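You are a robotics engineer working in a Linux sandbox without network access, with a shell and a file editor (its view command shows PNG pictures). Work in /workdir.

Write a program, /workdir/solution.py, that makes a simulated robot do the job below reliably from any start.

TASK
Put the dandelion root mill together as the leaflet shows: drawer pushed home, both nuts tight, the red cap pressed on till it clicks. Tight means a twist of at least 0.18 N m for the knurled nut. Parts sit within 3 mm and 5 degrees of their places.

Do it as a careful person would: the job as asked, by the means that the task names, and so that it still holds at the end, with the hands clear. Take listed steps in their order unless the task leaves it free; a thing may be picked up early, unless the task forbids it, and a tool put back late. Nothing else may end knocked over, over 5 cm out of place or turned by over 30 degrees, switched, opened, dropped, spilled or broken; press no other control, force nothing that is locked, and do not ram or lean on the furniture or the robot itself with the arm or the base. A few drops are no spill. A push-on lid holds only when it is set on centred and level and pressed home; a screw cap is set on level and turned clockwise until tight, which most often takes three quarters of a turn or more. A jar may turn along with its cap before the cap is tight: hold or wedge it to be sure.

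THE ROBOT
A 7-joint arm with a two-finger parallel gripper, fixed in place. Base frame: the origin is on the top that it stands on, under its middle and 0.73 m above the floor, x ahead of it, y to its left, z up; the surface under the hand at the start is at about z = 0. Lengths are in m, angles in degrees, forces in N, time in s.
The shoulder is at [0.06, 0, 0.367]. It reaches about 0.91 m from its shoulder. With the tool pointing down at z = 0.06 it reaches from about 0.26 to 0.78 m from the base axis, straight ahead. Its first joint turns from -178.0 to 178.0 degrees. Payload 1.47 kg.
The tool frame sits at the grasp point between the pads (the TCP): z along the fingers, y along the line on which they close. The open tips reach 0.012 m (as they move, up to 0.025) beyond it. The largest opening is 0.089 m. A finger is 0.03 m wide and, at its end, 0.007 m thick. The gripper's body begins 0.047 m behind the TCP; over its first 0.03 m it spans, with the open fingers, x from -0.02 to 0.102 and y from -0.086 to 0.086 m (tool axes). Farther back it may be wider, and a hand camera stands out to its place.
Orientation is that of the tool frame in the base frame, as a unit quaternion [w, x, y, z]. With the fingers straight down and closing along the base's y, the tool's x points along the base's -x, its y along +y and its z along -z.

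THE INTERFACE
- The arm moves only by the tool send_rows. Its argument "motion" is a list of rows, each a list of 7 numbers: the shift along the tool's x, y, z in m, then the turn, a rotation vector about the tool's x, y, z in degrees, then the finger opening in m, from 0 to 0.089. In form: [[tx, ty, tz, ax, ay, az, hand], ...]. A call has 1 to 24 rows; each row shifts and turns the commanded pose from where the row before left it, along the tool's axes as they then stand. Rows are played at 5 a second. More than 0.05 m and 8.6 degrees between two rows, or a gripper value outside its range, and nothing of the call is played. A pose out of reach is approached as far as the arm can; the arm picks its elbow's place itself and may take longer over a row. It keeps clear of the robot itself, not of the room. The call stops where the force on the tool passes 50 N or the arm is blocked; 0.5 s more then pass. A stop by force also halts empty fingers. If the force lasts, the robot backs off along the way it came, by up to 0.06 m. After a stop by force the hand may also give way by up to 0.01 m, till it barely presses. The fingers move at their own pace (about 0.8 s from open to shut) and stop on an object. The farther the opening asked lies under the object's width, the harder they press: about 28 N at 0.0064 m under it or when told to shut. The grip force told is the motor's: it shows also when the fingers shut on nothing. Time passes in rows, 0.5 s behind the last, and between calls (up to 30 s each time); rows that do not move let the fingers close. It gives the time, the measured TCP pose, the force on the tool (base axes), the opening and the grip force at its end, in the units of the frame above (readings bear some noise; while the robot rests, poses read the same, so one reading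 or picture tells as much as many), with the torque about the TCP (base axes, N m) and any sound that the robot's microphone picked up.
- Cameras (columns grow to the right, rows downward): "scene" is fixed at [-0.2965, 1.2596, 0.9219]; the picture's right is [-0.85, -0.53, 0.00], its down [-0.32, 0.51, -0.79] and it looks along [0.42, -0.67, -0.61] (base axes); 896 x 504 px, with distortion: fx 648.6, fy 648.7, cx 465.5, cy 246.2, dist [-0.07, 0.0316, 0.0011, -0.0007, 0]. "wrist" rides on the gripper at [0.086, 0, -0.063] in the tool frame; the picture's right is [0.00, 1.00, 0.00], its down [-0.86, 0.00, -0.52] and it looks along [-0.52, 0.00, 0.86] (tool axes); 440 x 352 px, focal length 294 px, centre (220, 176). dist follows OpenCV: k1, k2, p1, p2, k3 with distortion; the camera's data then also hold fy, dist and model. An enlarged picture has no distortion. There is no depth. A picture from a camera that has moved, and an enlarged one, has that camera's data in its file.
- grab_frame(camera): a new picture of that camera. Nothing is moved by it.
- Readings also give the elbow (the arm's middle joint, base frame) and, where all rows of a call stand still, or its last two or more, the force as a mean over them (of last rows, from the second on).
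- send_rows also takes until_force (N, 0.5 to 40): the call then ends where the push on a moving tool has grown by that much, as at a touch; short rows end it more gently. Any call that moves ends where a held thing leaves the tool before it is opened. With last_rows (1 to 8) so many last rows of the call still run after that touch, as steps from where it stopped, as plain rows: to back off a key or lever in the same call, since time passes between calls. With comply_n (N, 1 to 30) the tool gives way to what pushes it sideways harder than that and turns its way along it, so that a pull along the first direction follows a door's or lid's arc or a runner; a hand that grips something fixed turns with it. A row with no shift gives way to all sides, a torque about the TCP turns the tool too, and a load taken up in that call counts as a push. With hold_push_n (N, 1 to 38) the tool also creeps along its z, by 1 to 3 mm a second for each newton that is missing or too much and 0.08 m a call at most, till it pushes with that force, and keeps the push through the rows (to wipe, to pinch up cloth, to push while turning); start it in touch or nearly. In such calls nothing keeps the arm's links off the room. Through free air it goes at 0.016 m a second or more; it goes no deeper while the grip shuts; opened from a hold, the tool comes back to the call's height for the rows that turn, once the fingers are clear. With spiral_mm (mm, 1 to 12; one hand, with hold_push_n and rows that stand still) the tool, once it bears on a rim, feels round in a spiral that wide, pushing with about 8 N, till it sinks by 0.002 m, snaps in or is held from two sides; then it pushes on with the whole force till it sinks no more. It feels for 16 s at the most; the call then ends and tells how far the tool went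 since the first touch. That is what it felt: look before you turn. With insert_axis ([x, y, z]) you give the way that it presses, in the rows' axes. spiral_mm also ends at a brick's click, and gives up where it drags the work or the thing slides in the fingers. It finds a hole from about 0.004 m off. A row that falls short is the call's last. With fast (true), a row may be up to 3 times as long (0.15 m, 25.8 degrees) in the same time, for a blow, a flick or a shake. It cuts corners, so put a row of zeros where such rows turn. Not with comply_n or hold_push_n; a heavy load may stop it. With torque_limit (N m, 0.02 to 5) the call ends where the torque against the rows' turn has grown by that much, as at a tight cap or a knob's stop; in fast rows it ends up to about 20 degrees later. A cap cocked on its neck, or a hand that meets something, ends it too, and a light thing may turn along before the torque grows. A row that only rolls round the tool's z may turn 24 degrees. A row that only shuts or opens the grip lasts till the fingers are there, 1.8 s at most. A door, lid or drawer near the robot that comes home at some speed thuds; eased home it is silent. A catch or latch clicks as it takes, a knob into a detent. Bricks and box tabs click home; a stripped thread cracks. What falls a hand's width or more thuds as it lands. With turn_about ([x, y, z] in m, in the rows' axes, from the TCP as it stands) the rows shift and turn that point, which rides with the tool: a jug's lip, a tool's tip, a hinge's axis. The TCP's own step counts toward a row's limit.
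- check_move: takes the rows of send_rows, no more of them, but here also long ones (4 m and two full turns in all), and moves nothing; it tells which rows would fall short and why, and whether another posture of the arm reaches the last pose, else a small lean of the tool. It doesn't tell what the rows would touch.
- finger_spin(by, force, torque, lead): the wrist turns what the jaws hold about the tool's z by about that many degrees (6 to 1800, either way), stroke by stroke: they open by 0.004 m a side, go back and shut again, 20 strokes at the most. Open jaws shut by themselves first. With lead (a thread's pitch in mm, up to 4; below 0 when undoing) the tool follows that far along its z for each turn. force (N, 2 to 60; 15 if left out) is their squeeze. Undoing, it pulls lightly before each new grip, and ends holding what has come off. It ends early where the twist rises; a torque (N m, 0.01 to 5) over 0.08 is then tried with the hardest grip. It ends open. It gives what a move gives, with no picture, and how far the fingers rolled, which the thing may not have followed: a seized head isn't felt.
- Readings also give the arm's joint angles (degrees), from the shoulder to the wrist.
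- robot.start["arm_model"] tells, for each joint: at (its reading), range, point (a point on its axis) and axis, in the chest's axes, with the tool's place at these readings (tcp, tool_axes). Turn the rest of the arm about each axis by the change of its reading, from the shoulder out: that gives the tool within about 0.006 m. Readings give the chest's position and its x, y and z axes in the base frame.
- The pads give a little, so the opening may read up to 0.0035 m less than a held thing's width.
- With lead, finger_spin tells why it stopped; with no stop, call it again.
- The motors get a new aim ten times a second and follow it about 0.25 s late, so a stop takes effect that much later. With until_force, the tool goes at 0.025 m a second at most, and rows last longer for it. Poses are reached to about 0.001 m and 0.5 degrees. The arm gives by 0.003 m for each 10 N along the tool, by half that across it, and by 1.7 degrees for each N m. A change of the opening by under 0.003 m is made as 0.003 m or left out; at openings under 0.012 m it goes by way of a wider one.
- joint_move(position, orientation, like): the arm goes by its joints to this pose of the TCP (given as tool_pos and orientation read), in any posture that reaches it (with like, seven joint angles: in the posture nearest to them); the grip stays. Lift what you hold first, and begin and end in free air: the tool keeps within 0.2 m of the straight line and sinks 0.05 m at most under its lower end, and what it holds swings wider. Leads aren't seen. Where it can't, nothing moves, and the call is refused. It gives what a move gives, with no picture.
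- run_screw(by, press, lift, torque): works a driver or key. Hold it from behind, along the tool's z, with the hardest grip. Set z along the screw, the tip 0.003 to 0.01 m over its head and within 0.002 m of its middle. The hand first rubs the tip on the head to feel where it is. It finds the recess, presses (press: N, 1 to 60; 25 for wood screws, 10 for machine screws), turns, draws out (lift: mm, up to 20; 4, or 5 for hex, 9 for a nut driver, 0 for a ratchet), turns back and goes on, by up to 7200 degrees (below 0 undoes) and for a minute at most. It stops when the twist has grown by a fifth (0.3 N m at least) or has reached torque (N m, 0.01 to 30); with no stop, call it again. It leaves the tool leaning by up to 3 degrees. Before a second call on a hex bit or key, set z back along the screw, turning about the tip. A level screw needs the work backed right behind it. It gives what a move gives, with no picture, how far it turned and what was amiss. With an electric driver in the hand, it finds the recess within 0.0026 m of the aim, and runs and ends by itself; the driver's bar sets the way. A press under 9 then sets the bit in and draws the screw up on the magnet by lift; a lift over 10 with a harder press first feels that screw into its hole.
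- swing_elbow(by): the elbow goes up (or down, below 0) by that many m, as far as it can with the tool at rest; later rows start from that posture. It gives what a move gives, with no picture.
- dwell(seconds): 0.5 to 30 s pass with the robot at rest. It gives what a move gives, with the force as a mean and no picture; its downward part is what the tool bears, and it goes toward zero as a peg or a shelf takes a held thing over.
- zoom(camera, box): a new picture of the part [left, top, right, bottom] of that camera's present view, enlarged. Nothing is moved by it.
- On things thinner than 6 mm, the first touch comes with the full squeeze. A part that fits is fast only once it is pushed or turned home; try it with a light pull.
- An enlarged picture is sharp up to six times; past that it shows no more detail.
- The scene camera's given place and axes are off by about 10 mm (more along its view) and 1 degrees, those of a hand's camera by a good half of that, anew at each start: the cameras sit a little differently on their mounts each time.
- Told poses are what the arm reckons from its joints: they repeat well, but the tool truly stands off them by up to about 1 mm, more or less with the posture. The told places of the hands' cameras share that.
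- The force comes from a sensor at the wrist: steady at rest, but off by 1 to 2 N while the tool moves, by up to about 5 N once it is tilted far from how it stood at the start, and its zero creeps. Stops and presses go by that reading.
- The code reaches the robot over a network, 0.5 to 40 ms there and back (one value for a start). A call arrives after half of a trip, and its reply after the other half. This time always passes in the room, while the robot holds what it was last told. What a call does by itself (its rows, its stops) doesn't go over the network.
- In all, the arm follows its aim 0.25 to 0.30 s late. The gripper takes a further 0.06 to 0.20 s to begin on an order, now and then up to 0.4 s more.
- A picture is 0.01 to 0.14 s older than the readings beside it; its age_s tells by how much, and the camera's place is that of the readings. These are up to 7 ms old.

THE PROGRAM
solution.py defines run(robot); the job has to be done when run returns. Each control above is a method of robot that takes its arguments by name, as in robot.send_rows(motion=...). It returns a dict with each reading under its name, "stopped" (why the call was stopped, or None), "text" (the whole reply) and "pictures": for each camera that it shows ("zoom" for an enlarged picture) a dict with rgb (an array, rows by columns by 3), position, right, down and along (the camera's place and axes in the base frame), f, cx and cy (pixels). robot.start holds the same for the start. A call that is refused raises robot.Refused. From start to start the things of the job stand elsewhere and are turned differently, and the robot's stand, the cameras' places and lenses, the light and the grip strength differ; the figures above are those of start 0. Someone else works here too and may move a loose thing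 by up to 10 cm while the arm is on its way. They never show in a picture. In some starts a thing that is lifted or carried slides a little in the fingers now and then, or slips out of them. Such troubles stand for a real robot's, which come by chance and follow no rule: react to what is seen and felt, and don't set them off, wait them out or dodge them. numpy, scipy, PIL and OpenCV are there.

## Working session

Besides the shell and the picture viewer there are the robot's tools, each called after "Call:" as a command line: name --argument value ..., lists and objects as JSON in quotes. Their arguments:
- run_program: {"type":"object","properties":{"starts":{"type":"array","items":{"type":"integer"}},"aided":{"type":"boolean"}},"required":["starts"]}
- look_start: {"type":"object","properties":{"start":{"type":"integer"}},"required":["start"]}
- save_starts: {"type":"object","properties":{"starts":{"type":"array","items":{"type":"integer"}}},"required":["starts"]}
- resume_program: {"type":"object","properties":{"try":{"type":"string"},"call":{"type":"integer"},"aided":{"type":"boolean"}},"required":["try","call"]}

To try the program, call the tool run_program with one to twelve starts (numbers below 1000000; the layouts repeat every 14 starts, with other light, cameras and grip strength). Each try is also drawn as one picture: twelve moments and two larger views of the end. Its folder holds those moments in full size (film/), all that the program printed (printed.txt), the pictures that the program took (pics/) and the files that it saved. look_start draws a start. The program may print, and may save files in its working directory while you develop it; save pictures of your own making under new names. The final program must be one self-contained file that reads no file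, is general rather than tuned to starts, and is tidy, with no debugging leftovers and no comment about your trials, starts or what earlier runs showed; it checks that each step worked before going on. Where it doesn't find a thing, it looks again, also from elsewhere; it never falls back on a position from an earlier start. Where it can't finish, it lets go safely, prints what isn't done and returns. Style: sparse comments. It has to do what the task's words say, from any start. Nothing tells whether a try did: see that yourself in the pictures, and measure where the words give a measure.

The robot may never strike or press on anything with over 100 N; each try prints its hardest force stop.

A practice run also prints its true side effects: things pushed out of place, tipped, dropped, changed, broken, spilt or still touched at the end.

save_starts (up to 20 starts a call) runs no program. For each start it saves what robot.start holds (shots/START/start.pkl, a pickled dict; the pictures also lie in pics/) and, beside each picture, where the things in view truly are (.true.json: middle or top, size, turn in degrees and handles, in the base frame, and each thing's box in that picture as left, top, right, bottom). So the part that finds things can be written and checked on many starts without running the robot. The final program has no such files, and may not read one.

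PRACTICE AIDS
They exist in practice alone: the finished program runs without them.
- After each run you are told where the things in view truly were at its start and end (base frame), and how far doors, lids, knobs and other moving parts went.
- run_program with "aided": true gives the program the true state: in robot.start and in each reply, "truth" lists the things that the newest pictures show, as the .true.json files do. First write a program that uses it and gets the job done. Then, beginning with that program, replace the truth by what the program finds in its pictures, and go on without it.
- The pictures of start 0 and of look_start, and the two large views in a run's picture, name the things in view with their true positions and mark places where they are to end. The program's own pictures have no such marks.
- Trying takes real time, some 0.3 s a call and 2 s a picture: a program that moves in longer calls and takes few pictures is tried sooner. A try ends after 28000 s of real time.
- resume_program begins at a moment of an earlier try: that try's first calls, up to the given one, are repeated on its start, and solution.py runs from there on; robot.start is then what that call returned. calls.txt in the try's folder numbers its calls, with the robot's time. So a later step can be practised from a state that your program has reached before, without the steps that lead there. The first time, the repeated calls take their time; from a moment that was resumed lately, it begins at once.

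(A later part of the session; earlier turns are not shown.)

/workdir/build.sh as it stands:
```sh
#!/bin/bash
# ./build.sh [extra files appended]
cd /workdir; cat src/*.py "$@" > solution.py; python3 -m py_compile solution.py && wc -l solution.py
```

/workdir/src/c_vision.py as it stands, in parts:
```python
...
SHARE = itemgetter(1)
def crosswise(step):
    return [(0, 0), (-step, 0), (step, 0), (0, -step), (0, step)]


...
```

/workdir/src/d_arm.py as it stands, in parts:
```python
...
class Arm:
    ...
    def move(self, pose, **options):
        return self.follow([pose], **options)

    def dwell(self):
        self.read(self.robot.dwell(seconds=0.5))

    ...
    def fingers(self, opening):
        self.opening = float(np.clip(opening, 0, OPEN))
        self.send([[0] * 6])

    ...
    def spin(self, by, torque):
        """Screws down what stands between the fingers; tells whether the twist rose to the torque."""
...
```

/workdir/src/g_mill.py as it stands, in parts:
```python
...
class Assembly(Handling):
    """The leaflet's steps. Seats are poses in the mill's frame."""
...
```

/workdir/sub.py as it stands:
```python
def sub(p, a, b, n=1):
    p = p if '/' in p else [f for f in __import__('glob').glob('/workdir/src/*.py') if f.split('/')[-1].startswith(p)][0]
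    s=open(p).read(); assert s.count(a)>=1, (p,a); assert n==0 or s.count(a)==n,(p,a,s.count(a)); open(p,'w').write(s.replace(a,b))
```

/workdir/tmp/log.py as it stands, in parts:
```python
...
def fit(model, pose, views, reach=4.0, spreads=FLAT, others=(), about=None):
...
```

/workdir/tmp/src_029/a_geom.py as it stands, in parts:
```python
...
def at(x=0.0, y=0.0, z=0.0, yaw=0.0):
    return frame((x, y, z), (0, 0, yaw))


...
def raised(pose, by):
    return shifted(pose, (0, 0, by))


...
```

Call:
run_program --starts '[2,9,10]' --aided true

```text
start 2: the program ran to its end; ended at 263 s after 138 calls; force stops 0; side effects: none; picture: runs/036_start2/film.png
truly, at the start (base frame, m): grounds drawer middle [0.312, 0.133, 0.024], turned 157.0 degrees; ring burr middle [0.772, 0.16, 0.011], turned -78.0 degrees; burr spindle middle [0.538, 0.352, 0.073], turned 7.0 degrees; mill hopper middle [0.16, 0.406, 0.023], turned 25.0 degrees; bearing bridge middle [0.531, 0.239, 0.01], turned 28.0 degrees; spacer collar middle [0.008, 0.283, 0.008], turned -77.0 degrees; mill crank middle [0.654, 0.368, 0.017], turned 119.0 degrees; knurled nut middle [0.692, 0.239, 0.008], turned -32.0 degrees; knurled nut middle [0.466, 0.101, 0.008], turned -10.0 degrees; spindle cap middle [0.088, 0.31, 0.009], turned 91.0 degrees; spindle holder middle [0.538, 0.352, 0.01], turned 7.0 degrees; mill leaflet middle [0.686, 0.56, 0.133], turned 1.0 degrees
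truly, at the end (base frame, m): grounds drawer middle [0.369, 0.353, 0.034], turned 0.0 degrees; ring burr middle [0.772, 0.16, 0.011], turned -78.0 degrees; burr spindle middle [0.538, 0.352, 0.073], turned 7.0 degrees; mill hopper middle [0.16, 0.406, 0.023], turned 25.0 degrees; bearing bridge middle [0.531, 0.239, 0.01], turned 28.0 degrees; spacer collar middle [0.008, 0.283, 0.008], turned -77.0 degrees; mill crank middle [0.654, 0.368, 0.017], turned 119.0 degrees; knurled nut middle [0.692, 0.239, 0.008], turned -32.0 degrees; knurled nut middle [0.466, 0.101, 0.008], turned -10.0 degrees; spindle cap middle [0.088, 0.31, 0.009], turned 91.0 degrees; spindle holder middle [0.538, 0.352, 0.01], turned 7.0 degrees
The mill is put together.

start 9: the program ran to its end; ended at 259 s after 135 calls; force stops 0; side effects: none; picture: runs/036_start9/film.png
truly, at the start (base frame, m): grounds drawer middle [0.226, 0.147, 0.024], turned -5.0 degrees; ring burr middle [0.44, 0.084, 0.011], turned -134.0 degrees; burr spindle middle [0.506, 0.32, 0.073], turned 14.0 degrees; mill hopper middle [0.207, 0.459, 0.023], turned 161.0 degrees; bearing bridge middle [0.616, 0.196, 0.01], turned 156.0 degrees; spacer collar middle [0.206, 0.278, 0.008], turned 143.0 degrees; mill crank middle [0.656, 0.393, 0.017], turned 9.0 degrees; knurled nut middle [0.507, 0.408, 0.008], turned -74.0 degrees; knurled nut middle [0.755, 0.27, 0.008], turned 158.0 degrees; spindle cap middle [0.054, 0.464, 0.009], turned -179.0 degrees; flower sign middle [-0.075, 0.365, 0.038], turned 0.0 degrees; lettuce sign middle [-0.075, 0.309, 0.038], turned 0.0 degrees; leaf sign middle [-0.135, 0.365, 0.038], turned 0.0 degrees; root sign middle [-0.135, 0.309, 0.038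], turned 0.0 degrees; sign holder middle [-0.105, 0.337, 0.01], turned 0.0 degrees
truly, at the end (base frame, m): grounds drawer middle [0.37, 0.303, 0.034], turned 0.0 degrees; ring burr middle [0.44, 0.084, 0.011], turned -134.0 degrees; burr spindle middle [0.506, 0.32, 0.073], turned 14.0 degrees; mill hopper middle [0.207, 0.459, 0.023], turned 161.0 degrees; bearing bridge middle [0.616, 0.196, 0.01], turned 156.0 degrees; spacer collar middle [0.206, 0.278, 0.008], turned 143.0 degrees; mill crank middle [0.656, 0.393, 0.017], turned 9.0 degrees; knurled nut middle [0.507, 0.408, 0.008], turned -74.0 degrees; knurled nut middle [0.755, 0.27, 0.008], turned 158.0 degrees; spindle cap middle [0.054, 0.464, 0.009], turned -179.0 degrees; spindle holder middle [0.506, 0.32, 0.01], turned 14.0 degrees
The mill is put together.

start 10: the program ran to its end; ended at 451 s after 257 calls; force stops 0; side effects: none; picture: runs/036_start10/film.png
truly, at the start (base frame, m): grounds drawer middle [0.227, 0.271, 0.024], turned 105.0 degrees; ring burr middle [0.491, 0.18, 0.011], turned 143.0 degrees; burr spindle middle [0.6, 0.393, 0.073], turned 16.0 degrees; mill hopper middle [0.24, 0.393, 0.023], turned 72.0 degrees; bearing bridge middle [0.713, 0.276, 0.01], turned -180.0 degrees; spacer collar middle [0.338, 0.207, 0.008], turned -161.0 degrees; mill crank middle [0.397, 0.525, 0.017], turned -123.0 degrees; knurled nut middle [0.565, 0.302, 0.008], turned 66.0 degrees; knurled nut middle [0.674, 0.109, 0.008], turned 155.0 degrees; spindle cap middle [0.397, 0.114, 0.009], turned -65.0 degrees
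truly, at the end (base frame, m): grounds drawer middle [0.419, 0.353, 0.034], turned 0.0 degrees; ring burr middle [0.491, 0.18, 0.011], turned 143.0 degrees; burr spindle middle [0.6, 0.393, 0.073], turned 16.0 degrees; mill hopper middle [0.24, 0.393, 0.023], turned 72.0 degrees; bearing bridge middle [0.713, 0.276, 0.01], turned -180.0 degrees; spacer collar middle [0.338, 0.207, 0.008], turned -161.0 degrees; mill crank middle [0.397, 0.525, 0.017], turned -123.0 degrees; knurled nut middle [0.565, 0.302, 0.008], turned 66.0 degrees; knurled nut middle [0.674, 0.109, 0.008], turned 155.0 degrees; spindle cap middle [0.397, 0.114, 0.009], turned -65.0 degrees; spindle holder middle [0.6, 0.393, 0.01], turned 16.0 degrees
The mill is put together.
```

```bash
cd /workdir && for s in 2 9 10; do echo "--- $s"; grep -v "^[0-9]*  *send\|elbow" runs/036_start$s/log.txt | cut -c1-130 | sed -n '7,38p' | grep -v "dwell\|mill pic"; done
```

```text
--- 2
59 grip [29.8 1.4 51.7] gap 10.7 q [-5.1 13.3]
68 TIPPED drawer 0
68 == the drawer in its slot (t=130 real=164)
68 find
75 found ('drawer', 90, '[113.5 -329. 0.4] yaw -72.9 lean 0.4')
79 inspect True pic 79 share 0.71 [-0.4 1.2 -0.7] [0.3 0.2 -0.1] FALL 90
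83 grip [-38.3 -22. 96.1] gap 43.7 q [0.3 -12.8]
84 stand_up
95 find
102 found ('drawer', 0, '[173. -267. 0.5] yaw -82.7 lean 0.0')
106 inspect True pic 106 share 0.76 [0.3 0.4 -1.2] [0 0 -0.2] 
110 grip [20.4 1.4 57.9] gap 10.7 q [3.5 -83.3]
115 hold True pic 115 share 0.80 [18.3 2.7 57.5] turn [0.1 0.2 0.2] gap 10.7 q [22.9 -127.7]
123 == the drawer pushed home (t=228 real=264)
137 seen pic 137 share 0.86 [-0.8 -49.9 9.9] yaw 0.2 lean 0.2
138 end t 263.3 real 290 MB 195
--- 9
60 grip [29.2 -1.4 51.] gap 10.8 q [-5.2 4.]
69 TIPPED drawer 1
69 == the drawer in its slot (t=137 real=172)
69 find
76 found ('drawer', 90, '[110.5 -354.4 0.1] yaw 67.8 lean 0.8')
80 inspect True pic 80 share 0.87 [1. -0.4 0.2] [0.4 -0.7 0.2] FALL 90
84 grip [-38.7 22. 96.2] gap 43.6 q [0.7 18.6]
85 stand_up
96 find
103 found ('drawer', 0, '[146.2 -297.5 0.8] yaw -84.3 lean 0.0')
107 inspect True pic 107 share 0.85 [2.2 -0.4 -0.9] [0 0 0.2] 
111 grip [-20.2 -1.4 58.] gap 10.8 q [6.7 91.1]
115 hold True pic 115 share 0.81 [-22.4 -0.7 57.8] turn [-0.2 -0.3 -0.6] gap 10.8 q [26.4 46.3]
123 == the drawer pushed home (t=235 real=275)
134 seen pic 134 share 0.91 [-0.7 -49.6 9.8] yaw -0.0 lean 0.3
135 end t 259.0 real 292 MB 197
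--- 10
61 inspect True pic 61 share 0.64 [0.9 -1.3 -0.3] [0 0 0] 
65 grip [64.2 -39.5 21.8] gap 4.1 q [1.6 10.6]
74 TIPPED drawer 2
74 == the drawer in its slot (t=151 real=179)
74 find
194 found ('drawer', 90, '[89.1 -318.6 -1.3] yaw -92.2 lean 0.2')
198 inspect True pic 198 share 0.76 [-0.6 -0.1 1.2] [0 -0.2 0.1] FALL 90
202 grip [-0.4 -24.2 106.9] gap 48.0 q [-22.8 -6.5]
203 stand_up
215 find
222 found ('drawer', 0, '[-213.9 -71.9 1.] yaw -123.1 lean 0.0')
226 inspect True pic 226 share 0.73 [5.9 0.2 -0.9] [0 0 -0.1] 
230 grip [20.7 1.4 58.4] gap 11.2 q [-9.1 -5.3]
236 hold True pic 236 share 0.71 [22. 1.6 58.4] turn [-0.1 0.4 -0.1] gap 10.8 q [-21.8 -148.1]
244 == the drawer pushed home (t=422 real=1101)
256 seen pic 256 share 0.90 [-0.6 -50 9.7] yaw -0.2 lean 0.4
257 end t 451.0 real 1120 MB 342
```

```bash
cd /workdir && python3 - <<'EOF'
from sub import sub
sub('f', """        pose, share = max((fit(kind.model, pose @ at(*off), [view], 1.5, kind.freedom, others) for off in crosswise(4)), key=SHARE)
""", """        guesses = [pose @ at(*off) for off in crosswise(4)] + [thing.pose] * (kind is thing.kind)
        pose, share = max((fit(kind.model, guess, [view], 1.5, kind.freedom, others) for guess in guesses), key=SHARE)
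""")
EOF
./build.sh tmp/log.py; cat brief.sh
```

```text
1956 solution.py
#!/bin/bash
# ./brief.sh run : the log without its routine lines
grep -vE "inspect True pic [0-9]+ share (0\.[7-9]|1\.)[^F]*$|  grip |lowered|F!$|nut pic [0-9]+ share (0\.[7-9]|1\.)|seen pic [0-9]+ share (0\.[7-9]|1\.)|tip pic [0-9]+ share (0\.[7-9]|1\.)|mill pic [0-9]+ share (0\.[6-9]|1\.)|hold True pic [0-9]+ share (0\.[7-9]|1\.)[0-9]+ \[[^]]*\] turn \[-?0(\.[0-9])? -?0(\.[0-9])? -?0(\.[0-9])?\]|fingers rolled: [0-9.]+ \| strokes: [0-9]+$" /workdir/runs/$1*/log.txt | cut -c1-${2:-210}
```

Call:
run_program --starts '[58,59,60,61,62,63,64,65,66,67,68,69]'

```text
start 58: the program ran to its end; ended at 1036 s after 443 calls; force stops 0; side effects: none; picture: runs/037_start58/film.png
truly, at the start (base frame, m): grounds drawer middle [0.312, 0.133, 0.024], turned 157.0 degrees; ring burr middle [0.772, 0.16, 0.011], turned -78.0 degrees; burr spindle middle [0.538, 0.352, 0.073], turned 7.0 degrees; mill hopper middle [0.16, 0.406, 0.023], turned 25.0 degrees; bearing bridge middle [0.531, 0.239, 0.01], turned 28.0 degrees; spacer collar middle [0.008, 0.283, 0.008], turned -77.0 degrees; mill crank middle [0.654, 0.368, 0.017], turned 119.0 degrees; knurled nut middle [0.692, 0.239, 0.008], turned -32.0 degrees; knurled nut middle [0.466, 0.101, 0.008], turned -10.0 degrees; spindle cap middle [0.088, 0.31, 0.009], turned 91.0 degrees
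truly, at the end (base frame, m): grounds drawer middle [0.37, 0.353, 0.034], turned 0.0 degrees; ring burr middle [0.37, 0.372, 0.085], turned -60.0 degrees; burr spindle middle [0.37, 0.372, 0.127], turned 90.0 degrees; mill hopper middle [0.371, 0.372, 0.105], turned -7.0 degrees; bearing bridge middle [0.369, 0.371, 0.138], turned 0.0 degrees; spacer collar middle [0.369, 0.371, 0.156], turned -124.0 degrees; mill crank middle [0.41, 0.371, 0.179], turned 0.0 degrees; knurled nut middle [0.323, 0.372, 0.144], turned 17.0 degrees; knurled nut middle [0.417, 0.372, 0.143], turned -12.0 degrees; spindle cap middle [0.37, 0.371, 0.188], turned 58.0 degrees; spindle holder middle [0.538, 0.353, 0.01], turned 7.0 degrees; mill leaflet middle [0.686, 0.56, 0.133], turned 1.0 degrees
the ring burr: the arm didn't get where it was sent (out of reach)
The mill is put together.

start 59: the program ran to its end; ended at 944 s after 391 calls; force stops 0; side effects: none; picture: runs/037_start59/film.png
truly, at the start (base frame, m): grounds drawer middle [0.25, 0.336, 0.024], turned 127.0 degrees; ring burr middle [0.571, 0.224, 0.011], turned -25.0 degrees; burr spindle middle [0.598, 0.385, 0.073], turned 1.0 degrees; mill hopper middle [0.303, 0.204, 0.023], turned -88.0 degrees; bearing bridge middle [0.578, 0.119, 0.01], turned 152.0 degrees; spacer collar middle [0.217, 0.494, 0.008], turned 68.0 degrees; mill crank middle [0.317, 0.493, 0.017], turned 175.0 degrees; knurled nut middle [0.38, 0.205, 0.008], turned 122.0 degrees; knurled nut middle [0.481, 0.207, 0.008], turned 30.0 degrees; spindle cap middle [0.136, 0.363, 0.009], turned -124.0 degrees
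truly, at the end (base frame, m): grounds drawer middle [0.42, 0.353, 0.034], turned 0.0 degrees; ring burr middle [0.42, 0.372, 0.085], turned 0.0 degrees; burr spindle middle [0.42, 0.372, 0.127], turned 90.0 degrees; mill hopper middle [0.421, 0.371, 0.105], turned 10.0 degrees; bearing bridge middle [0.419, 0.372, 0.138], turned 180.0 degrees; spacer collar middle [0.42, 0.372, 0.156], turned 23.0 degrees; mill crank middle [0.46, 0.372, 0.179], turned 0.0 degrees; knurled nut middle [0.467, 0.372, 0.143], turned 67.0 degrees; knurled nut middle [0.373, 0.372, 0.144], turned 104.0 degrees; spindle cap middle [0.42, 0.372, 0.188], turned -150.0 degrees; spindle holder middle [0.598, 0.385, 0.01], turned 1.0 degrees; mill leaflet middle [0.757, 0.564, 0.133], turned 6.0 degrees
the hopper: the hopper wasn't gripped
The mill is put together.

start 60: the program ran to its end; ended at 869 s after 359 calls; force stops 0; side effects: none; picture: runs/037_start60/film.png
truly, at the start (base frame, m): grounds drawer middle [0.354, 0.533, 0.024], turned 5.0 degrees; ring burr middle [0.637, 0.113, 0.011], turned 99.0 degrees; burr spindle middle [0.551, 0.416, 0.073], turned -5.0 degrees; mill hopper middle [0.225, 0.424, 0.023], turned 166.0 degrees; bearing bridge middle [0.54, 0.207, 0.01], turned -153.0 degrees; spacer collar middle [0.296, 0.159, 0.008], turned -76.0 degrees; mill crank middle [0.657, 0.357, 0.017], turned -55.0 degrees; knurled nut middle [0.444, 0.233, 0.008], turned 124.0 degrees; knurled nut middle [0.763, 0.243, 0.008], turned -100.0 degrees; spindle cap middle [0.422, 0.188, 0.009], turned -32.0 degrees; flower sign middle [-0.025, 0.415, 0.038], turned 0.0 degrees; lettuce sign middle [-0.025, 0.359, 0.038], turned 0.0 degrees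; leaf sign middle [-0.085, 0.415, 0.038], turned 0.0 degrees; root sign middle [-0.085, 0.359, 0.038], turned 0.0 degrees; sign holder middle [-0.055, 0.387, 0.01], turned 0.0 degrees; lettuce heart middle [-0.02, 0.242, 0.014], turned 84.0 degrees
truly, at the end (base frame, m): grounds drawer middle [0.42, 0.353, 0.034], turned 0.0 degrees; ring burr middle [0.42, 0.372, 0.085], turned 120.0 degrees; burr spindle middle [0.42, 0.372, 0.127], turned 1.0 degrees; mill hopper middle [0.42, 0.372, 0.105], turned 134.0 degrees; bearing bridge middle [0.419, 0.372, 0.138], turned 180.0 degrees; spacer collar middle [0.42, 0.372, 0.156], turned -64.0 degrees; mill crank middle [0.46, 0.373, 0.179], turned 1.0 degrees; knurled nut middle [0.373, 0.372, 0.144], turned 150.0 degrees; knurled nut middle [0.467, 0.372, 0.143], turned 78.0 degrees; spindle cap middle [0.42, 0.372, 0.188], turned -12.0 degrees; spindle holder middle [0.552, 0.416, 0.01], turned -5.0 degrees; mill leaflet middle [0.707, 0.579, 0.133], turned 5.0 degrees
The mill is put together.

start 61: the program ran to its end; ended at 1662 s after 389 calls; force stops 0; side effects: none; picture: runs/037_start61/film.png
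truly, at the start (base frame, m): grounds drawer middle [0.344, -0.14, 0.024], turned -20.0 degrees; ring burr middle [0.707, -0.331, 0.011], turned 6.0 degrees; burr spindle middle [0.73, -0.197, 0.073], turned -53.0 degrees; mill hopper middle [0.487, 0.059, 0.023], turned 35.0 degrees; bearing bridge middle [0.608, -0.325, 0.01], turned 33.0 degrees; spacer collar middle [0.336, 0.081, 0.008], turned 151.0 degrees; mill crank middle [0.534, -0.216, 0.017], turned -58.0 degrees; knurled nut middle [0.459, -0.091, 0.008], turned 116.0 degrees; knurled nut middle [0.488, -0.257, 0.008], turned 131.0 degrees; spindle cap middle [0.552, 0.156, 0.009], turned 58.0 degrees; lettuce sign middle [0.271, 0.236, 0.038], turned -45.0 degrees; flower sign middle [0.311, 0.276, 0.038], turned -45.0 degrees; root sign middle [0.229, 0.279, 0.038], turned -45.0 degrees; leaf sign middle [0.269, 0.318, 0.038], turned -45.0 degrees; sign holder middle [0.27, 0.277, 0.01], turned -45.0 degrees; lettuce heart middle [0.192, 0.15, 0.014], turned 39.0 degrees
truly, at the end (base frame, m): grounds drawer middle [0.582, -0.083, 0.034], turned -45.0 degrees; ring burr middle [0.596, -0.069, 0.085], turned 15.0 degrees; burr spindle middle [0.595, -0.069, 0.127], turned -45.0 degrees; mill hopper middle [0.596, -0.07, 0.105], turned 21.0 degrees; bearing bridge middle [0.595, -0.069, 0.138], turned -46.0 degrees; spacer collar middle [0.595, -0.069, 0.156], turned 136.0 degrees; mill crank middle [0.624, -0.097, 0.179], turned -45.0 degrees; knurled nut middle [0.629, -0.102, 0.143], turned -157.0 degrees; knurled nut middle [0.562, -0.036, 0.144], turned -170.0 degrees; spindle cap middle [0.595, -0.069, 0.188], turned 28.0 degrees; spindle holder middle [0.728, -0.197, 0.01], turned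 -53.0 degrees; mill leaflet middle [0.89, -0.078, 0.133], turned -41.0 degrees
both nuts tight: a nut doesn't come tight
The mill is put together.

start 62: the program ran to its end; ended at 1182 s after 513 calls; force stops 0; side effects: none; picture: runs/037_start62/film.png
truly, at the start (base frame, m): grounds drawer middle [0.246, -0.108, 0.024], turned 11.0 degrees; ring burr middle [0.177, -0.567, 0.011], turned -63.0 degrees; burr spindle middle [0.377, -0.531, 0.073], turned -108.0 degrees; mill hopper middle [0.192, -0.406, 0.023], turned -84.0 degrees; bearing bridge middle [0.369, -0.634, 0.01], turned 162.0 degrees; spacer collar middle [0.506, -0.272, 0.008], turned 11.0 degrees; mill crank middle [0.111, -0.696, 0.017], turned -175.0 degrees; knurled nut middle [0.46, -0.613, 0.008], turned 178.0 degrees; knurled nut middle [0.257, -0.607, 0.008], turned 51.0 degrees; spindle cap middle [0.343, -0.22, 0.009], turned 84.0 degrees; spindle holder middle [0.377, -0.531, 0.01], turned -108.0 degrees
truly, at the end (base frame, m): grounds drawer middle [0.353, -0.37, 0.034], turned -90.0 degrees; ring burr middle [0.372, -0.37, 0.085], turned -30.0 degrees; burr spindle middle [0.372, -0.37, 0.127], turned -180.0 degrees; mill hopper middle [0.372, -0.37, 0.105], turned 109.0 degrees; bearing bridge middle [0.372, -0.369, 0.138], turned 90.0 degrees; spacer collar middle [0.372, -0.37, 0.156], turned -4.0 degrees; mill crank middle [0.372, -0.41, 0.179], turned -90.0 degrees; knurled nut middle [0.372, -0.323, 0.144], turned -17.0 degrees; knurled nut middle [0.372, -0.417, 0.143], turned 32.0 degrees; spindle cap middle [0.372, -0.37, 0.188], turned 65.0 degrees; spindle holder middle [0.377, -0.53, 0.01], turned -108.0 degrees; mill leaflet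 middle [0.592, -0.638, 0.133], turned -92.0 degrees
the drawer in its slot: the hopper wasn't gripped
the left nut: the arm didn't get where it was sent (stopped in row 5: the held thing left the tool; the commanded pose is now the measured one)
the collar: the arm didn't get where it was sent (stopped in row 11: the held thing left the tool; the commanded pose is now the measured one)
The mill is put together.

start 63: the program ran to its end; ended at 1003 s after 391 calls; force stops 0; side effects: none; picture: runs/037_start63/film.png
truly, at the start (base frame, m): grounds drawer middle [0.062, 0.287, 0.024], turned -170.0 degrees; ring burr middle [0.349, 0.207, 0.011], turned 81.0 degrees; burr spindle middle [0.469, 0.366, 0.073], turned 0.0 degrees; mill hopper middle [0.149, 0.503, 0.023], turned -126.0 degrees; bearing bridge middle [0.456, 0.253, 0.01], turned -70.0 degrees; spacer collar middle [0.208, 0.276, 0.008], turned -87.0 degrees; mill crank middle [0.574, 0.273, 0.017], turned 108.0 degrees; knurled nut middle [0.342, 0.554, 0.008], turned -20.0 degrees; knurled nut middle [0.337, 0.138, 0.008], turned 110.0 degrees; spindle cap middle [0.271, 0.485, 0.009], turned 126.0 degrees; spindle holder middle [0.469, 0.366, 0.01], turned 0.0 degrees
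truly, at the end (base frame, m): grounds drawer middle [0.319, 0.353, 0.034], turned 0.0 degrees; ring burr middle [0.321, 0.372, 0.085], turned 60.0 degrees; burr spindle middle [0.32, 0.372, 0.127], turned 90.0 degrees; mill hopper middle [0.321, 0.374, 0.105], turned -142.0 degrees; bearing bridge middle [0.319, 0.372, 0.138], turned 180.0 degrees; spacer collar middle [0.32, 0.372, 0.156], turned -18.0 degrees; mill crank middle [0.36, 0.372, 0.179], turned 0.0 degrees; knurled nut middle [0.367, 0.372, 0.144], turned -151.0 degrees; knurled nut middle [0.273, 0.372, 0.144], turned -127.0 degrees; spindle cap middle [0.32, 0.372, 0.188], turned 112.0 degrees; spindle holder middle [0.469, 0.366, 0.01], turned 0.0 degrees; mill leaflet middle [0.61, 0.591, 0.133], turned 0.0 degrees
the left nut: the nut wasn't gripped
The mill is put together.

start 64: the program ran to its end; ended at 991 s after 421 calls; force stops 0; side effects: none; picture: runs/037_start64/film.png
truly, at the start (base frame, m): grounds drawer middle [0.26, 0.197, 0.024], turned 49.0 degrees; ring burr middle [0.708, 0.286, 0.011], turned 110.0 degrees; burr spindle middle [0.592, 0.387, 0.073], turned -8.0 degrees; mill hopper middle [0.155, 0.322, 0.023], turned 87.0 degrees; bearing bridge middle [0.516, 0.122, 0.01], turned 40.0 degrees; spacer collar middle [0.2, 0.452, 0.008], turned 154.0 degrees; mill crank middle [0.733, 0.38, 0.017], turned -151.0 degrees; knurled nut middle [0.429, 0.177, 0.008], turned 67.0 degrees; knurled nut middle [0.645, 0.254, 0.008], turned 45.0 degrees; spindle holder middle [0.592, 0.387, 0.01], turned -8.0 degrees
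truly, at the end (base frame, m): grounds drawer middle [0.42, 0.353, 0.034], turned 0.0 degrees; ring burr middle [0.42, 0.372, 0.085], turned 120.0 degrees; burr spindle middle [0.42, 0.372, 0.127], turned 90.0 degrees; mill hopper middle [0.421, 0.372, 0.105], turned 56.0 degrees; bearing bridge middle [0.419, 0.372, 0.138], turned -1.0 degrees; spacer collar middle [0.419, 0.372, 0.156], turned 120.0 degrees; mill crank middle [0.46, 0.372, 0.179], turned 0.0 degrees; knurled nut middle [0.467, 0.372, 0.144], turned 62.0 degrees; knurled nut middle [0.373, 0.372, 0.144], turned 78.0 degrees; spindle cap middle [0.42, 0.372, 0.188], turned -10.0 degrees; spindle holder middle [0.592, 0.386, 0.01], turned -8.0 degrees; mill leaflet middle [0.718, 0.572, 0.133], turned 4.0 degrees
the cap: the cap wasn't gripped
The mill is put together.

start 65: the program ran to its end; ended at 894 s after 377 calls; force stops 0; side effects: none; picture: runs/037_start65/film.png
truly, at the start (base frame, m): grounds drawer middle [0.226, 0.147, 0.024], turned -5.0 degrees; ring burr middle [0.44, 0.084, 0.011], turned -134.0 degrees; burr spindle middle [0.506, 0.32, 0.073], turned 14.0 degrees; mill hopper middle [0.207, 0.459, 0.023], turned 161.0 degrees; bearing bridge middle [0.616, 0.196, 0.01], turned 156.0 degrees; spacer collar middle [0.206, 0.278, 0.008], turned 143.0 degrees; mill crank middle [0.656, 0.394, 0.017], turned 9.0 degrees; knurled nut middle [0.507, 0.408, 0.008], turned -74.0 degrees; knurled nut middle [0.755, 0.27, 0.008], turned 158.0 degrees; spindle cap middle [0.054, 0.464, 0.009], turned -179.0 degrees
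truly, at the end (base frame, m): grounds drawer middle [0.37, 0.303, 0.034], turned 0.0 degrees; ring burr middle [0.37, 0.322, 0.085], turned -120.0 degrees; burr spindle middle [0.37, 0.322, 0.127], turned 91.0 degrees; mill hopper middle [0.37, 0.322, 0.105], turned 127.0 degrees; bearing bridge middle [0.369, 0.322, 0.138], turned 180.0 degrees; spacer collar middle [0.369, 0.322, 0.156], turned 124.0 degrees; mill crank middle [0.41, 0.323, 0.179], turned 1.0 degrees; knurled nut middle [0.323, 0.322, 0.144], turned -21.0 degrees; knurled nut middle [0.417, 0.322, 0.143], turned 154.0 degrees; spindle cap middle [0.37, 0.322, 0.188], turned 136.0 degrees; spindle holder middle [0.506, 0.32, 0.01], turned 14.0 degrees; mill leaflet middle [0.645, 0.544, 0.133], turned 1.0 degrees
the drawer in its slot: the arm didn't get where it was sent (stopped in row 10: the held thing left the tool; the commanded pose is now the measured one)
The mill is put together.

start 66: the program ran to its end; ended at 1076 s after 433 calls; force stops 0; side effects: none; picture: runs/037_start66/film.png
truly, at the start (base frame, m): grounds drawer middle [0.227, 0.271, 0.024], turned 105.0 degrees; ring burr middle [0.491, 0.18, 0.011], turned 143.0 degrees; burr spindle middle [0.6, 0.393, 0.073], turned 16.0 degrees; mill hopper middle [0.24, 0.393, 0.023], turned 72.0 degrees; bearing bridge middle [0.713, 0.276, 0.01], turned -180.0 degrees; spacer collar middle [0.338, 0.207, 0.008], turned -161.0 degrees; mill crank middle [0.397, 0.525, 0.017], turned -123.0 degrees; knurled nut middle [0.565, 0.302, 0.008], turned 66.0 degrees; knurled nut middle [0.674, 0.109, 0.008], turned 155.0 degrees; spindle cap middle [0.397, 0.114, 0.009], turned -65.0 degrees; flower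 sign middle [-0.025, 0.415, 0.038], turned 0.0 degrees; lettuce sign middle [-0.025, 0.359, 0.038], turned 0.0 degrees; leaf sign middle [-0.085, 0.415, 0.038], turned 0.0 degrees; root sign middle [-0.085, 0.359, 0.038], turned 0.0 degrees; sign holder middle [-0.055, 0.387, 0.01], turned 0.0 degrees
truly, at the end (base frame, m): grounds drawer middle [0.42, 0.353, 0.034], turned 0.0 degrees; ring burr middle [0.42, 0.372, 0.085], turned -180.0 degrees; burr spindle middle [0.42, 0.372, 0.127], turned 90.0 degrees; mill hopper middle [0.421, 0.373, 0.105], turned 58.0 degrees; bearing bridge middle [0.419, 0.372, 0.138], turned 180.0 degrees; spacer collar middle [0.419, 0.372, 0.156], turned -147.0 degrees; mill crank middle [0.46, 0.372, 0.179], turned 0.0 degrees; knurled nut middle [0.373, 0.372, 0.144], turned 106.0 degrees; knurled nut middle [0.467, 0.372, 0.143], turned 86.0 degrees; spindle cap middle [0.42, 0.372, 0.188], turned -32.0 degrees; spindle holder middle [0.6, 0.392, 0.01], turned 16.0 degrees
the right nut: the arm didn't get where it was sent (stopped in row 4: the held thing left the tool; the commanded pose is now the measured one)
The mill is put together.

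start 67: the program ran to its end; ended at 907 s after 377 calls; force stops 0; side effects: none; picture: runs/037_start67/film.png
truly, at the start (base frame, m): grounds drawer middle [0.149, 0.271, 0.024], turned 37.0 degrees; ring burr middle [0.493, 0.284, 0.011], turned -93.0 degrees; burr spindle middle [0.511, 0.366, 0.073], turned 13.0 degrees; mill hopper middle [0.212, 0.429, 0.023], turned -81.0 degrees; bearing bridge middle [0.437, 0.178, 0.01], turned -31.0 degrees; spacer collar middle [0.323, 0.248, 0.008], turned -126.0 degrees; mill crank middle [0.542, 0.063, 0.017], turned 74.0 degrees; knurled nut middle [0.719, 0.202, 0.008], turned 76.0 degrees; knurled nut middle [0.707, 0.334, 0.008], turned -82.0 degrees; spindle cap middle [0.348, 0.157, 0.009], turned 35.0 degrees
truly, at the end (base frame, m): grounds drawer middle [0.37, 0.353, 0.034], turned 0.0 degrees; ring burr middle [0.37, 0.372, 0.085], turned 0.0 degrees; burr spindle middle [0.37, 0.371, 0.127], turned 90.0 degrees; mill hopper middle [0.372, 0.373, 0.105], turned -101.0 degrees; bearing bridge middle [0.369, 0.371, 0.138], turned 0.0 degrees; spacer collar middle [0.37, 0.372, 0.156], turned -22.0 degrees; mill crank middle [0.41, 0.371, 0.179], turned 0.0 degrees; knurled nut middle [0.323, 0.372, 0.143], turned 94.0 degrees; knurled nut middle [0.417, 0.372, 0.143], turned -83.0 degrees; spindle cap middle [0.37, 0.371, 0.188], turned 52.0 degrees; spindle holder middle [0.51, 0.366, 0.01], turned 13.0 degrees; mill leaflet middle [0.654, 0.598, 0.133], turned 0.0 degrees
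The mill is put together.

start 68: the program ran to its end; ended at 912 s after 363 calls; force stops 0; side effects: none; picture: runs/037_start68/film.png
truly, at the start (base frame, m): grounds drawer middle [0.07, 0.446, 0.024], turned -109.0 degrees; ring burr middle [0.499, 0.216, 0.011], turned 161.0 degrees; burr spindle middle [0.451, 0.399, 0.073], turned 2.0 degrees; mill hopper middle [0.195, 0.409, 0.023], turned -12.0 degrees; bearing bridge middle [0.62, 0.213, 0.01], turned -36.0 degrees; spacer collar middle [0.329, 0.157, 0.008], turned 59.0 degrees; mill crank middle [0.559, 0.374, 0.017], turned 130.0 degrees; knurled nut middle [0.713, 0.344, 0.008], turned 156.0 degrees; knurled nut middle [0.343, 0.213, 0.008], turned 17.0 degrees; spindle cap middle [0.046, 0.286, 0.009], turned 92.0 degrees; spindle holder middle [0.451, 0.399, 0.01], turned 2.0 degrees; mill leaflet middle [0.635, 0.583, 0.133], turned 3.0 degrees
truly, at the end (base frame, m): grounds drawer middle [0.319, 0.353, 0.034], turned 0.0 degrees; ring burr middle [0.32, 0.372, 0.085], turned -180.0 degrees; burr spindle middle [0.32, 0.372, 0.127], turned 90.0 degrees; mill hopper middle [0.32, 0.373, 0.105], turned 22.0 degrees; bearing bridge middle [0.319, 0.372, 0.138], turned 0.0 degrees; spacer collar middle [0.319, 0.373, 0.156], turned 86.0 degrees; mill crank middle [0.36, 0.373, 0.179], turned 0.0 degrees; knurled nut middle [0.273, 0.372, 0.143], turned 172.0 degrees; knurled nut middle [0.367, 0.372, 0.143], turned 2.0 degrees; spindle cap middle [0.32, 0.372, 0.188], turned 47.0 degrees; spindle holder middle [0.451, 0.398, 0.01], turned 2.0 degrees; mill leaflet middle [0.635, 0.583, 0.133], turned 3.0 degrees
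The mill is put together.

start 69: the program ran to its end; ended at 1160 s after 396 calls; force stops 0; side effects: none; picture: runs/037_start69/film.png
truly, at the start (base frame, m): grounds drawer middle [0.202, 0.278, 0.024], turned 10.0 degrees; ring burr middle [0.515, 0.22, 0.011], turned -55.0 degrees; burr spindle middle [0.585, 0.355, 0.073], turned 6.0 degrees; mill hopper middle [0.105, 0.402, 0.023], turned 147.0 degrees; bearing bridge middle [0.794, 0.266, 0.01], turned -93.0 degrees; spacer collar middle [0.491, 0.122, 0.008], turned 95.0 degrees; mill crank middle [0.748, 0.401, 0.017], turned 139.0 degrees; knurled nut middle [0.647, 0.277, 0.008], turned -13.0 degrees; knurled nut middle [0.314, 0.219, 0.008], turned -118.0 degrees; spindle cap middle [0.053, 0.259, 0.009], turned -56.0 degrees; lettuce sign middle [-0.025, 0.359, 0.038], turned 0.0 degrees; flower sign middle [-0.025, 0.415, 0.038], turned 0.0 degrees; lettuce heart middle [-0.02, 0.242, 0.014], turned 84.0 degrees; root sign middle [-0.085, 0.359, 0.038], turned 0.0 degrees
truly, at the end (base frame, m): grounds drawer middle [0.42, 0.353, 0.034], turned 0.0 degrees; ring burr middle [0.42, 0.372, 0.085], turned -60.0 degrees; burr spindle middle [0.42, 0.372, 0.127], turned 90.0 degrees; mill hopper middle [0.421, 0.373, 0.105], turned 107.0 degrees; bearing bridge middle [0.419, 0.372, 0.138], turned 180.0 degrees; spacer collar middle [0.419, 0.372, 0.156], turned 121.0 degrees; mill crank middle [0.46, 0.372, 0.179], turned 0.0 degrees; knurled nut middle [0.467, 0.372, 0.144], turned -8.0 degrees; knurled nut middle [0.373, 0.372, 0.144], turned -94.0 degrees; spindle cap middle [0.42, 0.372, 0.188], turned -103.0 degrees; spindle holder middle [0.585, 0.355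, 0.01], turned 6.0 degrees; mill leaflet middle [0.726, 0.591, 0.133], turned 0.0 degrees
The mill is put together.
```

```bash
cd /workdir && for s in 59 62 63 64; do echo "--- $s"; grep -v elbow runs/037_start$s/log.txt | grep -B5 -A7 "wasn't gripped" | cut -c1-170; done
```

```text
--- 59
130 send_r6 until=4 m=[-1.2 3.6 169.] F=[0.5 -0.2 -0.1] Tz=0.01 g=10.1 F!
131 lowered [0.6 0.3 65.9] yaw 90.2 lean 0.2
135 seen pic 135 share 0.87 [0 -0.2 64.7] yaw 89.2 lean 0.3
135 == the hopper (t=242 real=480)
139 inspect True pic 139 share 0.97 [0.5 -0.1 0] [0 0 0] 
145 TROUBLE the hopper wasn't gripped
145 recover
148 == the hopper (t=262 real=495)
152 inspect False pic 152 share 0.12 [0 0 0] [0 0 0] 
152 find
159 found ('hopper', 0, '[-124.8 -230.5 1.1] yaw -7.7 lean 0.0')
163 inspect True pic 163 share 0.99 [-0.2 -0.4 -0.3] [0 0 0] 
167 grip [0.1 0 55.7] gap 60.1 q [1.5 87.3]
--- 62
16 find
52 found
52 == the drawer in its slot (t=68 real=333)
52 shift hopper
56 inspect True pic 56 share 0.95 [0.9 -1.6 0] [0 0 0] 
62 TROUBLE the hopper wasn't gripped
62 recover
63 == the drawer in its slot (t=113 real=355)
63 shift hopper
67 inspect False pic 67 share 0.18 [0 0 0] [0 0 0] 
67 find
95 found ('hopper', 0, '[-49.9 -162.2 0.9] yaw 94.3 lean 0.0')
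99 inspect True pic 99 share 0.99 [-1. 0.3 -0.2] [0 0 0] 
--- 63
182 lowered [0.7 0.2 127.9] yaw 0.1 lean 0.0
183 send_r8 until=5 m=[-3.3 0.9 154.5] F=[3.7 0.5 -1.3] Tz=0.0 g=22.0 
187 seen pic 187 share 0.90 [-0.6 -0.2 128.1] yaw 0.0 lean 0.4
187 == the left nut (t=326 real=582)
191 inspect True pic 191 share 0.94 [0.4 -0.2 0] [0 0 0] 
197 TROUBLE the nut wasn't gripped
197 recover
198 == the left nut (t=343 real=594)
202 inspect False pic 202 share 0.04 [0 0 0] [0 0 0] 
202 find
209 found ('nut', 0, '[85.1 -190.8 0.3] yaw 0.7 lean 0.0')
213 inspect True pic 213 share 0.90 [0 0.2 -0.1] [0 0 0] 
217 grip [-0.7 0 29.6] gap 25.1 q [0.6 89.3]
--- 64
347 lowered [-0.8 1. 163.6] yaw -1.4 lean 0.1
348 send_r1 torqu=0.6 m=[-0.6 1.6 190.9] F=[0.3 -0.4 0.7] Tz=0.0 g=21.8 
352 seen pic 352 share 0.84 [-0.3 0.9 163.8] yaw 0.1 lean 3.9
352 == the cap (t=896 real=1237)
357 inspect True pic 357 share 0.99 [-2.6 1.2 -0.8] [0 0 0] 
363 TROUBLE the cap wasn't gripped
363 recover
364 == the cap (t=913 real=1247)
369 inspect False pic 369 share 0.00 [0 0 0] [0 0 0] 
369 find
376 found ('cap', 0, '[-145. -31.8 0.4] yaw 0.5 lean 0.0')
382 inspect True pic 382 share 1.00 [0.6 -0.4 -0.8] [0 0 0] 
386 grip [-0.1 0 28.3] gap 17.9 q [12.8 125.3]
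```

```bash
cd /workdir && echo "--- 61"; sed -n '/== the left nut (/,/== the collar/p' runs/037_start61/log.txt | grep -v elbow | cut -c1-200; echo "--- 58"; grep -B6 -A8 "TROUBLE" runs/037_start58/log.txt | cut -c1-230
```

```text
--- 61
199 == the left nut (t=338 real=568)
203 inspect True pic 203 share 0.94 [0.3 0.3 -0.6] [0 0 0] 
207 grip [-0.1 0 30] gap 25.2 q [-4. -0.6]
211 hold True pic 211 share 0.99 [-0.7 0.4 29.8] turn [-0.2 0 0] gap 25.2 q [5.1 -2.4]
215 send_r16 until=4 m=[-47.1 -0.1 172.] F=[-0.1 -0.3 -0.1] Tz=-0.01 g=25.2 F!
216 lowered [-47.6 -0.8 142.2] yaw 74.7 lean 0.4
217 finger by=720.0 m=[-45.9 0.9 169.8] F=[0.1 0.2 -0.2] Tz=-0.01 g=38.4 fingers rolled: 720.0 | strokes: 5
221 nut pic 221 share 0.97 4.11
221 == the left nut run down (t=407 real=641)
223 nut pic 223 share 0.98 4.1
224 finger by=864.0 m=[-46. 0.5 167.1] F=[0.1 -0.1 -0.5] Tz=-0.02 g=39.6 fingers rolled: 864.0 | strokes: 7
225 mill pic 225 share 0.79 [-0.5 -0.6 -0.1] yaw 0.0 lean 0.0
226 nut pic 226 share 0.96 1.94
227 finger by=484.1 m=[-45.9 0.6 166.4] F=[-0.1 0.3 -0.1] Tz=-0.01 g=38.4 fingers rolled: 484.0 | strokes: 5
228 mill pic 228 share 0.74 [-0.5 -0.8 -0.2] yaw -0.1 lean 0.0
229 nut pic 229 share 0.96 0.46
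229 == the right nut (t=507 real=744)
234 inspect True pic 234 share 0.91 [0.4 1.8 -0.8] [0 0 0] 
238 grip [-0.3 0 30.2] gap 25.2 q [-11.5 103.6]
242 hold True pic 242 share 0.99 [-2.6 0.5 29.6] turn [-0.1 -0.2 0] gap 25.2 q [-5.4 3.6]
246 send_r17 until=4 m=[48.2 1.4 171.4] F=[-0.4 0.5 -0.1] Tz=-0.01 g=25.2 F!
247 lowered [46.6 0 141.7] yaw 164.8 lean 0.5
248 finger by=720.0 m=[47.7 1.1 170.7] F=[-0.3 0.3 -0.1] Tz=-0.01 g=38.4 fingers rolled: 720.0 | strokes: 5
252 nut pic 252 share 0.91 4.31
252 == both nuts tight (t=580 real=824)
253 finger by=900.0 m=[47.4 0.5 168.3] F=[0.1 0.2 0] Tz=-0.02 g=39.6 fingers rolled: 900.0 | strokes: 6
254 finger by=900.0 m=[47. 1.8 167.3] F=[0.2 -0.1 0.1] Tz=0.0 g=38.4 fingers rolled: 745.0 | strokes: 6
255 finger by=900.0 m=[47. 1.9 167.3] F=[0.1 0.1 0.1] Tz=0.0 g=38.4 fingers rolled: 726.0 | strokes: 8
256 finger by=900.0 m=[47.2 1.4 167.3] F=[-0.1 0.1 0] Tz=0.0 g=38.7 fingers rolled: 900.0 | strokes: 7
257 finger by=900.0 m=[47.3 1.2 167.8] F=[-0.1 -0.1 -0.3] Tz=-0.01 g=38.7 fingers rolled: 827.0 | strokes: 8
257 TROUBLE a nut doesn't come tight
257 recover
260 == both nuts tight (t=919 real=1274)
265 finger by=900.0 m=[47.7 1.1 165.8] F=[-0.4 -0.1 0.1] Tz=0.0 g=38.4 fingers rolled: 719.0 | strokes: 6
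266 finger by=900.0 m=[47.7 1. 164.6] F=[-0.3 0.1 -0.1] Tz=-0.01 g=38.4 fingers rolled: 537.0 | strokes: 8
269 finger by=900.0 m=[48. 1.3 163.9] F=[-0.4 0 0.7] Tz=-0.01 g=39.6 fingers rolled: 519.0 | strokes: 8
275 finger by=900.0 m=[48. 2.2 164.9] F=[-0.7 0 0.3] Tz=-0.01 g=38.4 fingers rolled: 806.0 | strokes: 9
276 finger by=900.0 m=[47.1 1.1 165.2] F=[-0.4 0.3 0.1] Tz=0.01 g=38.7 fingers rolled: 632.0 | strokes: 7 | TIGHT
278 nut pic 278 share 0.96 0.2
283 finger by=900.0 m=[-46. 0.8 165.4] F=[-0.1 0.2 -0.1] Tz=0.0 g=38.4 fingers rolled: 708.0 | strokes: 8
284 finger by=900.0 m=[-46.6 0.4 164.7] F=[-0.4 0.1 0.2] Tz=0.0 g=38.0 fingers rolled: 900.0 | strokes: 8
285 finger by=900.0 m=[-46.1 0.3 164.2] F=[-0.6 0 0] Tz=0.0 g=38.7 fingers rolled: 620.0 | strokes: 7 | TIGHT
287 nut pic 287 share 0.93 0.45
292 finger by=900.0 m=[48.5 0.7 166.2] F=[-0.8 -0.1 0.3] Tz=0.0 g=38.7 fingers rolled: 300.0 | strokes: 6 | TIGHT
294 nut pic 294 share 0.96 0.23
295 == the collar (t=1536 real=2050)
--- 58
147 send_r14 until=14.7 m=[0.7 -93.5 47.8] F=[0.2 -0.6 0.5] Tz=0.0 g=0.0 F!
150 send_r21 until=37.8 m=[0.5 -93.4 48.4] F=[-1.1 -32.3 10.7] Tz=0.03 g=0.0 
151 dwell m=[0.5 -93.3 48.4] F=[-1. -32.2 10.8] Tz=0.03 g=0.0 
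153 seen pic 153 share 0.93 [0.6 -50.3 12.1] yaw -0.1 lean 0.8
153 == the ring burr (t=236 real=481)
153 shift ring burr
154 TROUBLE the arm didn't get where it was sent (out of reach)
154 recover
155 == the ring burr (t=242 real=485)
155 shift ring burr
159 inspect True pic 159 share 0.89 [1. 0.2 0] [0 0 -0.3] 
163 grip [-4.9 0 29.6] gap 40.0 q [10.8 10.2]
164 put_aside
167 hold True pic 167 share 0.91 [-4.9 -1.7 29.6] turn [0 -0.3 -0.3] gap 40.0 q [7.6 16.5]
169 send_r10 until=3 m=[267.5 -222.5 30.1] F=[-0.4 0.5 0.8] Tz=-0.03 g=40.0 F!
```

```bash
cd /workdir && for d in runs/037_* runs/032_*; do echo -n "$(basename $d | cut -c10-) g=$(grep -m1 -o 'grip .* gap [0-9.]*' $d/log.txt | sed 's/.*gap //'): "; sed -n '/== both nuts/,/== the collar/p' $d/log.txt | grep "finger by" | sed -E 's/.*m=\[(-?)[0-9.]+ .*rolled: (-?[0-9]+)\.0 \| strokes: ([0-9]+)( \| (TIGHT))?.*/\1\2\/\3\5/' | sed 's/TIGHT/T/' | tr '\n' ' '; echo; done; sed -n '253,257p' runs/037_start61/calls.txt | cut -c1-300
```

```text
58 g=11.2: 900/6 570/5T -145/3T 510/9 1/2T 
59 g=11.3: 900/6 597/6T -187/4T 143/4T 
60 g=10.9: 900/6 750/6T -124/4T 1/2T 
61 g=11.2: 900/6 745/6 726/8 900/7 827/8 719/6 537/8 519/8 806/9 632/7T -708/8 -900/8 -620/7T 300/6T 
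62 g=59.9: 900/6 739/7 21/2T -481/8T 1/2T 
63 g=11.2: 900/6 539/5T -68/3 -512/8T 116/6T 
64 g=3.9: 900/6 569/5T -123/5T 143/5T 
65 g=3.9: 900/7 533/5T -180/4T 11/2T 
66 g=10.9: 900/6 568/5T -303/7T 463/8T 
67 g=10.7: 900/6 555/5T -30/2T 28/2T 
68 g=11.2: 900/7 562/7T -62/3T 213/4T 
69 g=11.0: 900/6 543/6T -370/5T 598/8 338/9 460/8 1/2T 
46 g=11.2: 900/6 570/5T -123/5T 507/10 1/2T 
47 g=11.3: 900/6 559/5T -403/5T 60/3T 
48 g=59.6: 900/6 560/5T -154/4T 378/8 348/9 263/10T 
49 g=10.8: 900/6 540/5T -508/6T 511/6T 
50 g=11.2: 900/6 568/6T -388/8 -1/2T 680/10T 
51 g=4.0: 900/7 571/6T -144/3T 243/7T 
52 g=10.8: 900/6 570/5T -140/3T 1/2T 
53 g=4.0: 900/7 572/6T -273/5T 301/4T 
54 g=10.9: 900/7 587/6T -239/4T 181/5T 
55 g=10.8: 900/6 545/5T -85/3T 1/2T 
56 g=10.8: 900/6 625/9T -113/4T 478/8 352/5T 
57 g=10.8: 900/7 579/6T -119/3T 303/6T 
253 640.4 s finger_spin
254 700.3 s finger_spin
255 768.5 s finger_spin
256 837.8 s finger_spin
257 914.5 s finger_spin
```

```bash
cd /workdir && cat resume.sh && cat > tmp/twist.py <<'EOF'


def _truth(A):
    out = A.robot.grab_frame(camera='wrist'); t = out.get('truth') or []; t = t['things'] if isinstance(t, dict) else t
    return [x for x in t if 'nut' in x['name']]
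def _probe(A, steps=10, by=4):
    arm = A.arm; arm.dwell(); z = arm.torque[2]; arm.fingers(0); arm.dwell(); seq = [round(arm.torque[2] - z, 3)]; g = (arm.gap, arm.grip)
    for k in range(steps):
        arm.move(arm.aim @ at(yaw=by)); seq.append(round(float(arm.torque[2] - z), 3))
    arm.dwell(); seq.append(round(float(arm.torque[2] - z), 3))
    arm.fingers(38); arm.move(arm.aim @ at(yaw=-by * steps), turn=20)
    print('probe', g, *seq, [x.get('turn', x.get('yaw')) for x in _truth(A)])
def _exp(A):
    arm = A.arm; print(_truth(A))
    for k in range(3):
        t = arm.spin(900, 0.2); print('spin', t, arm.text.splitlines()[-3:], [x.get('turn', x.get('yaw')) for x in _truth(A)])
        if t: break
    print(_truth(A))
    _probe(A); _probe(A, 3, 20)
    for tq in (0.22, 0.24, 0.26):
        t = arm.spin(400, tq); print('spin', tq, t, [l for l in arm.text.splitlines() if 'rolled' in l], [x.get('turn', x.get('yaw')) for x in _truth(A)])
    arm.move(raised(arm.aim, -3)); _probe(A, 3, 20)
_i2 = Assembly.__init__
def _i3(self, robot):
    _i2(self, robot); self.todo = [('exp', lambda: _exp(self))]
Assembly.__init__ = _i3
EOF
./resume.sh 037_start61:252 tmp/twist.py
```

```text
#!/bin/bash
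# ./resume.sh run:call [run:call ...] [extra.py] : dev build that resumes from the states logged at those calls
cd /workdir; python3 - "$@" <<'P'
import sys,glob,pickle,base64
S=[]
for a in sys.argv[1:]:
    if ':' in a:
        r,n=a.split(':'); s=pickle.load(open(glob.glob(f'runs/{r}*')[0]+'/log.pkl','rb'))['states'][int(n)]; s['n']=int(n); S.append(s)
open('tmp/resume.py','w').write(f"import base64\n_RESUMES = _pk.loads(base64.b64decode({base64.b64encode(pickle.dumps(S))!r}))\n")
P
./build.sh tmp/log.py tmp/resume.py $(for a in "$@"; do [[ $a == *.py ]] && echo $a; done)
1984 solution.py
```

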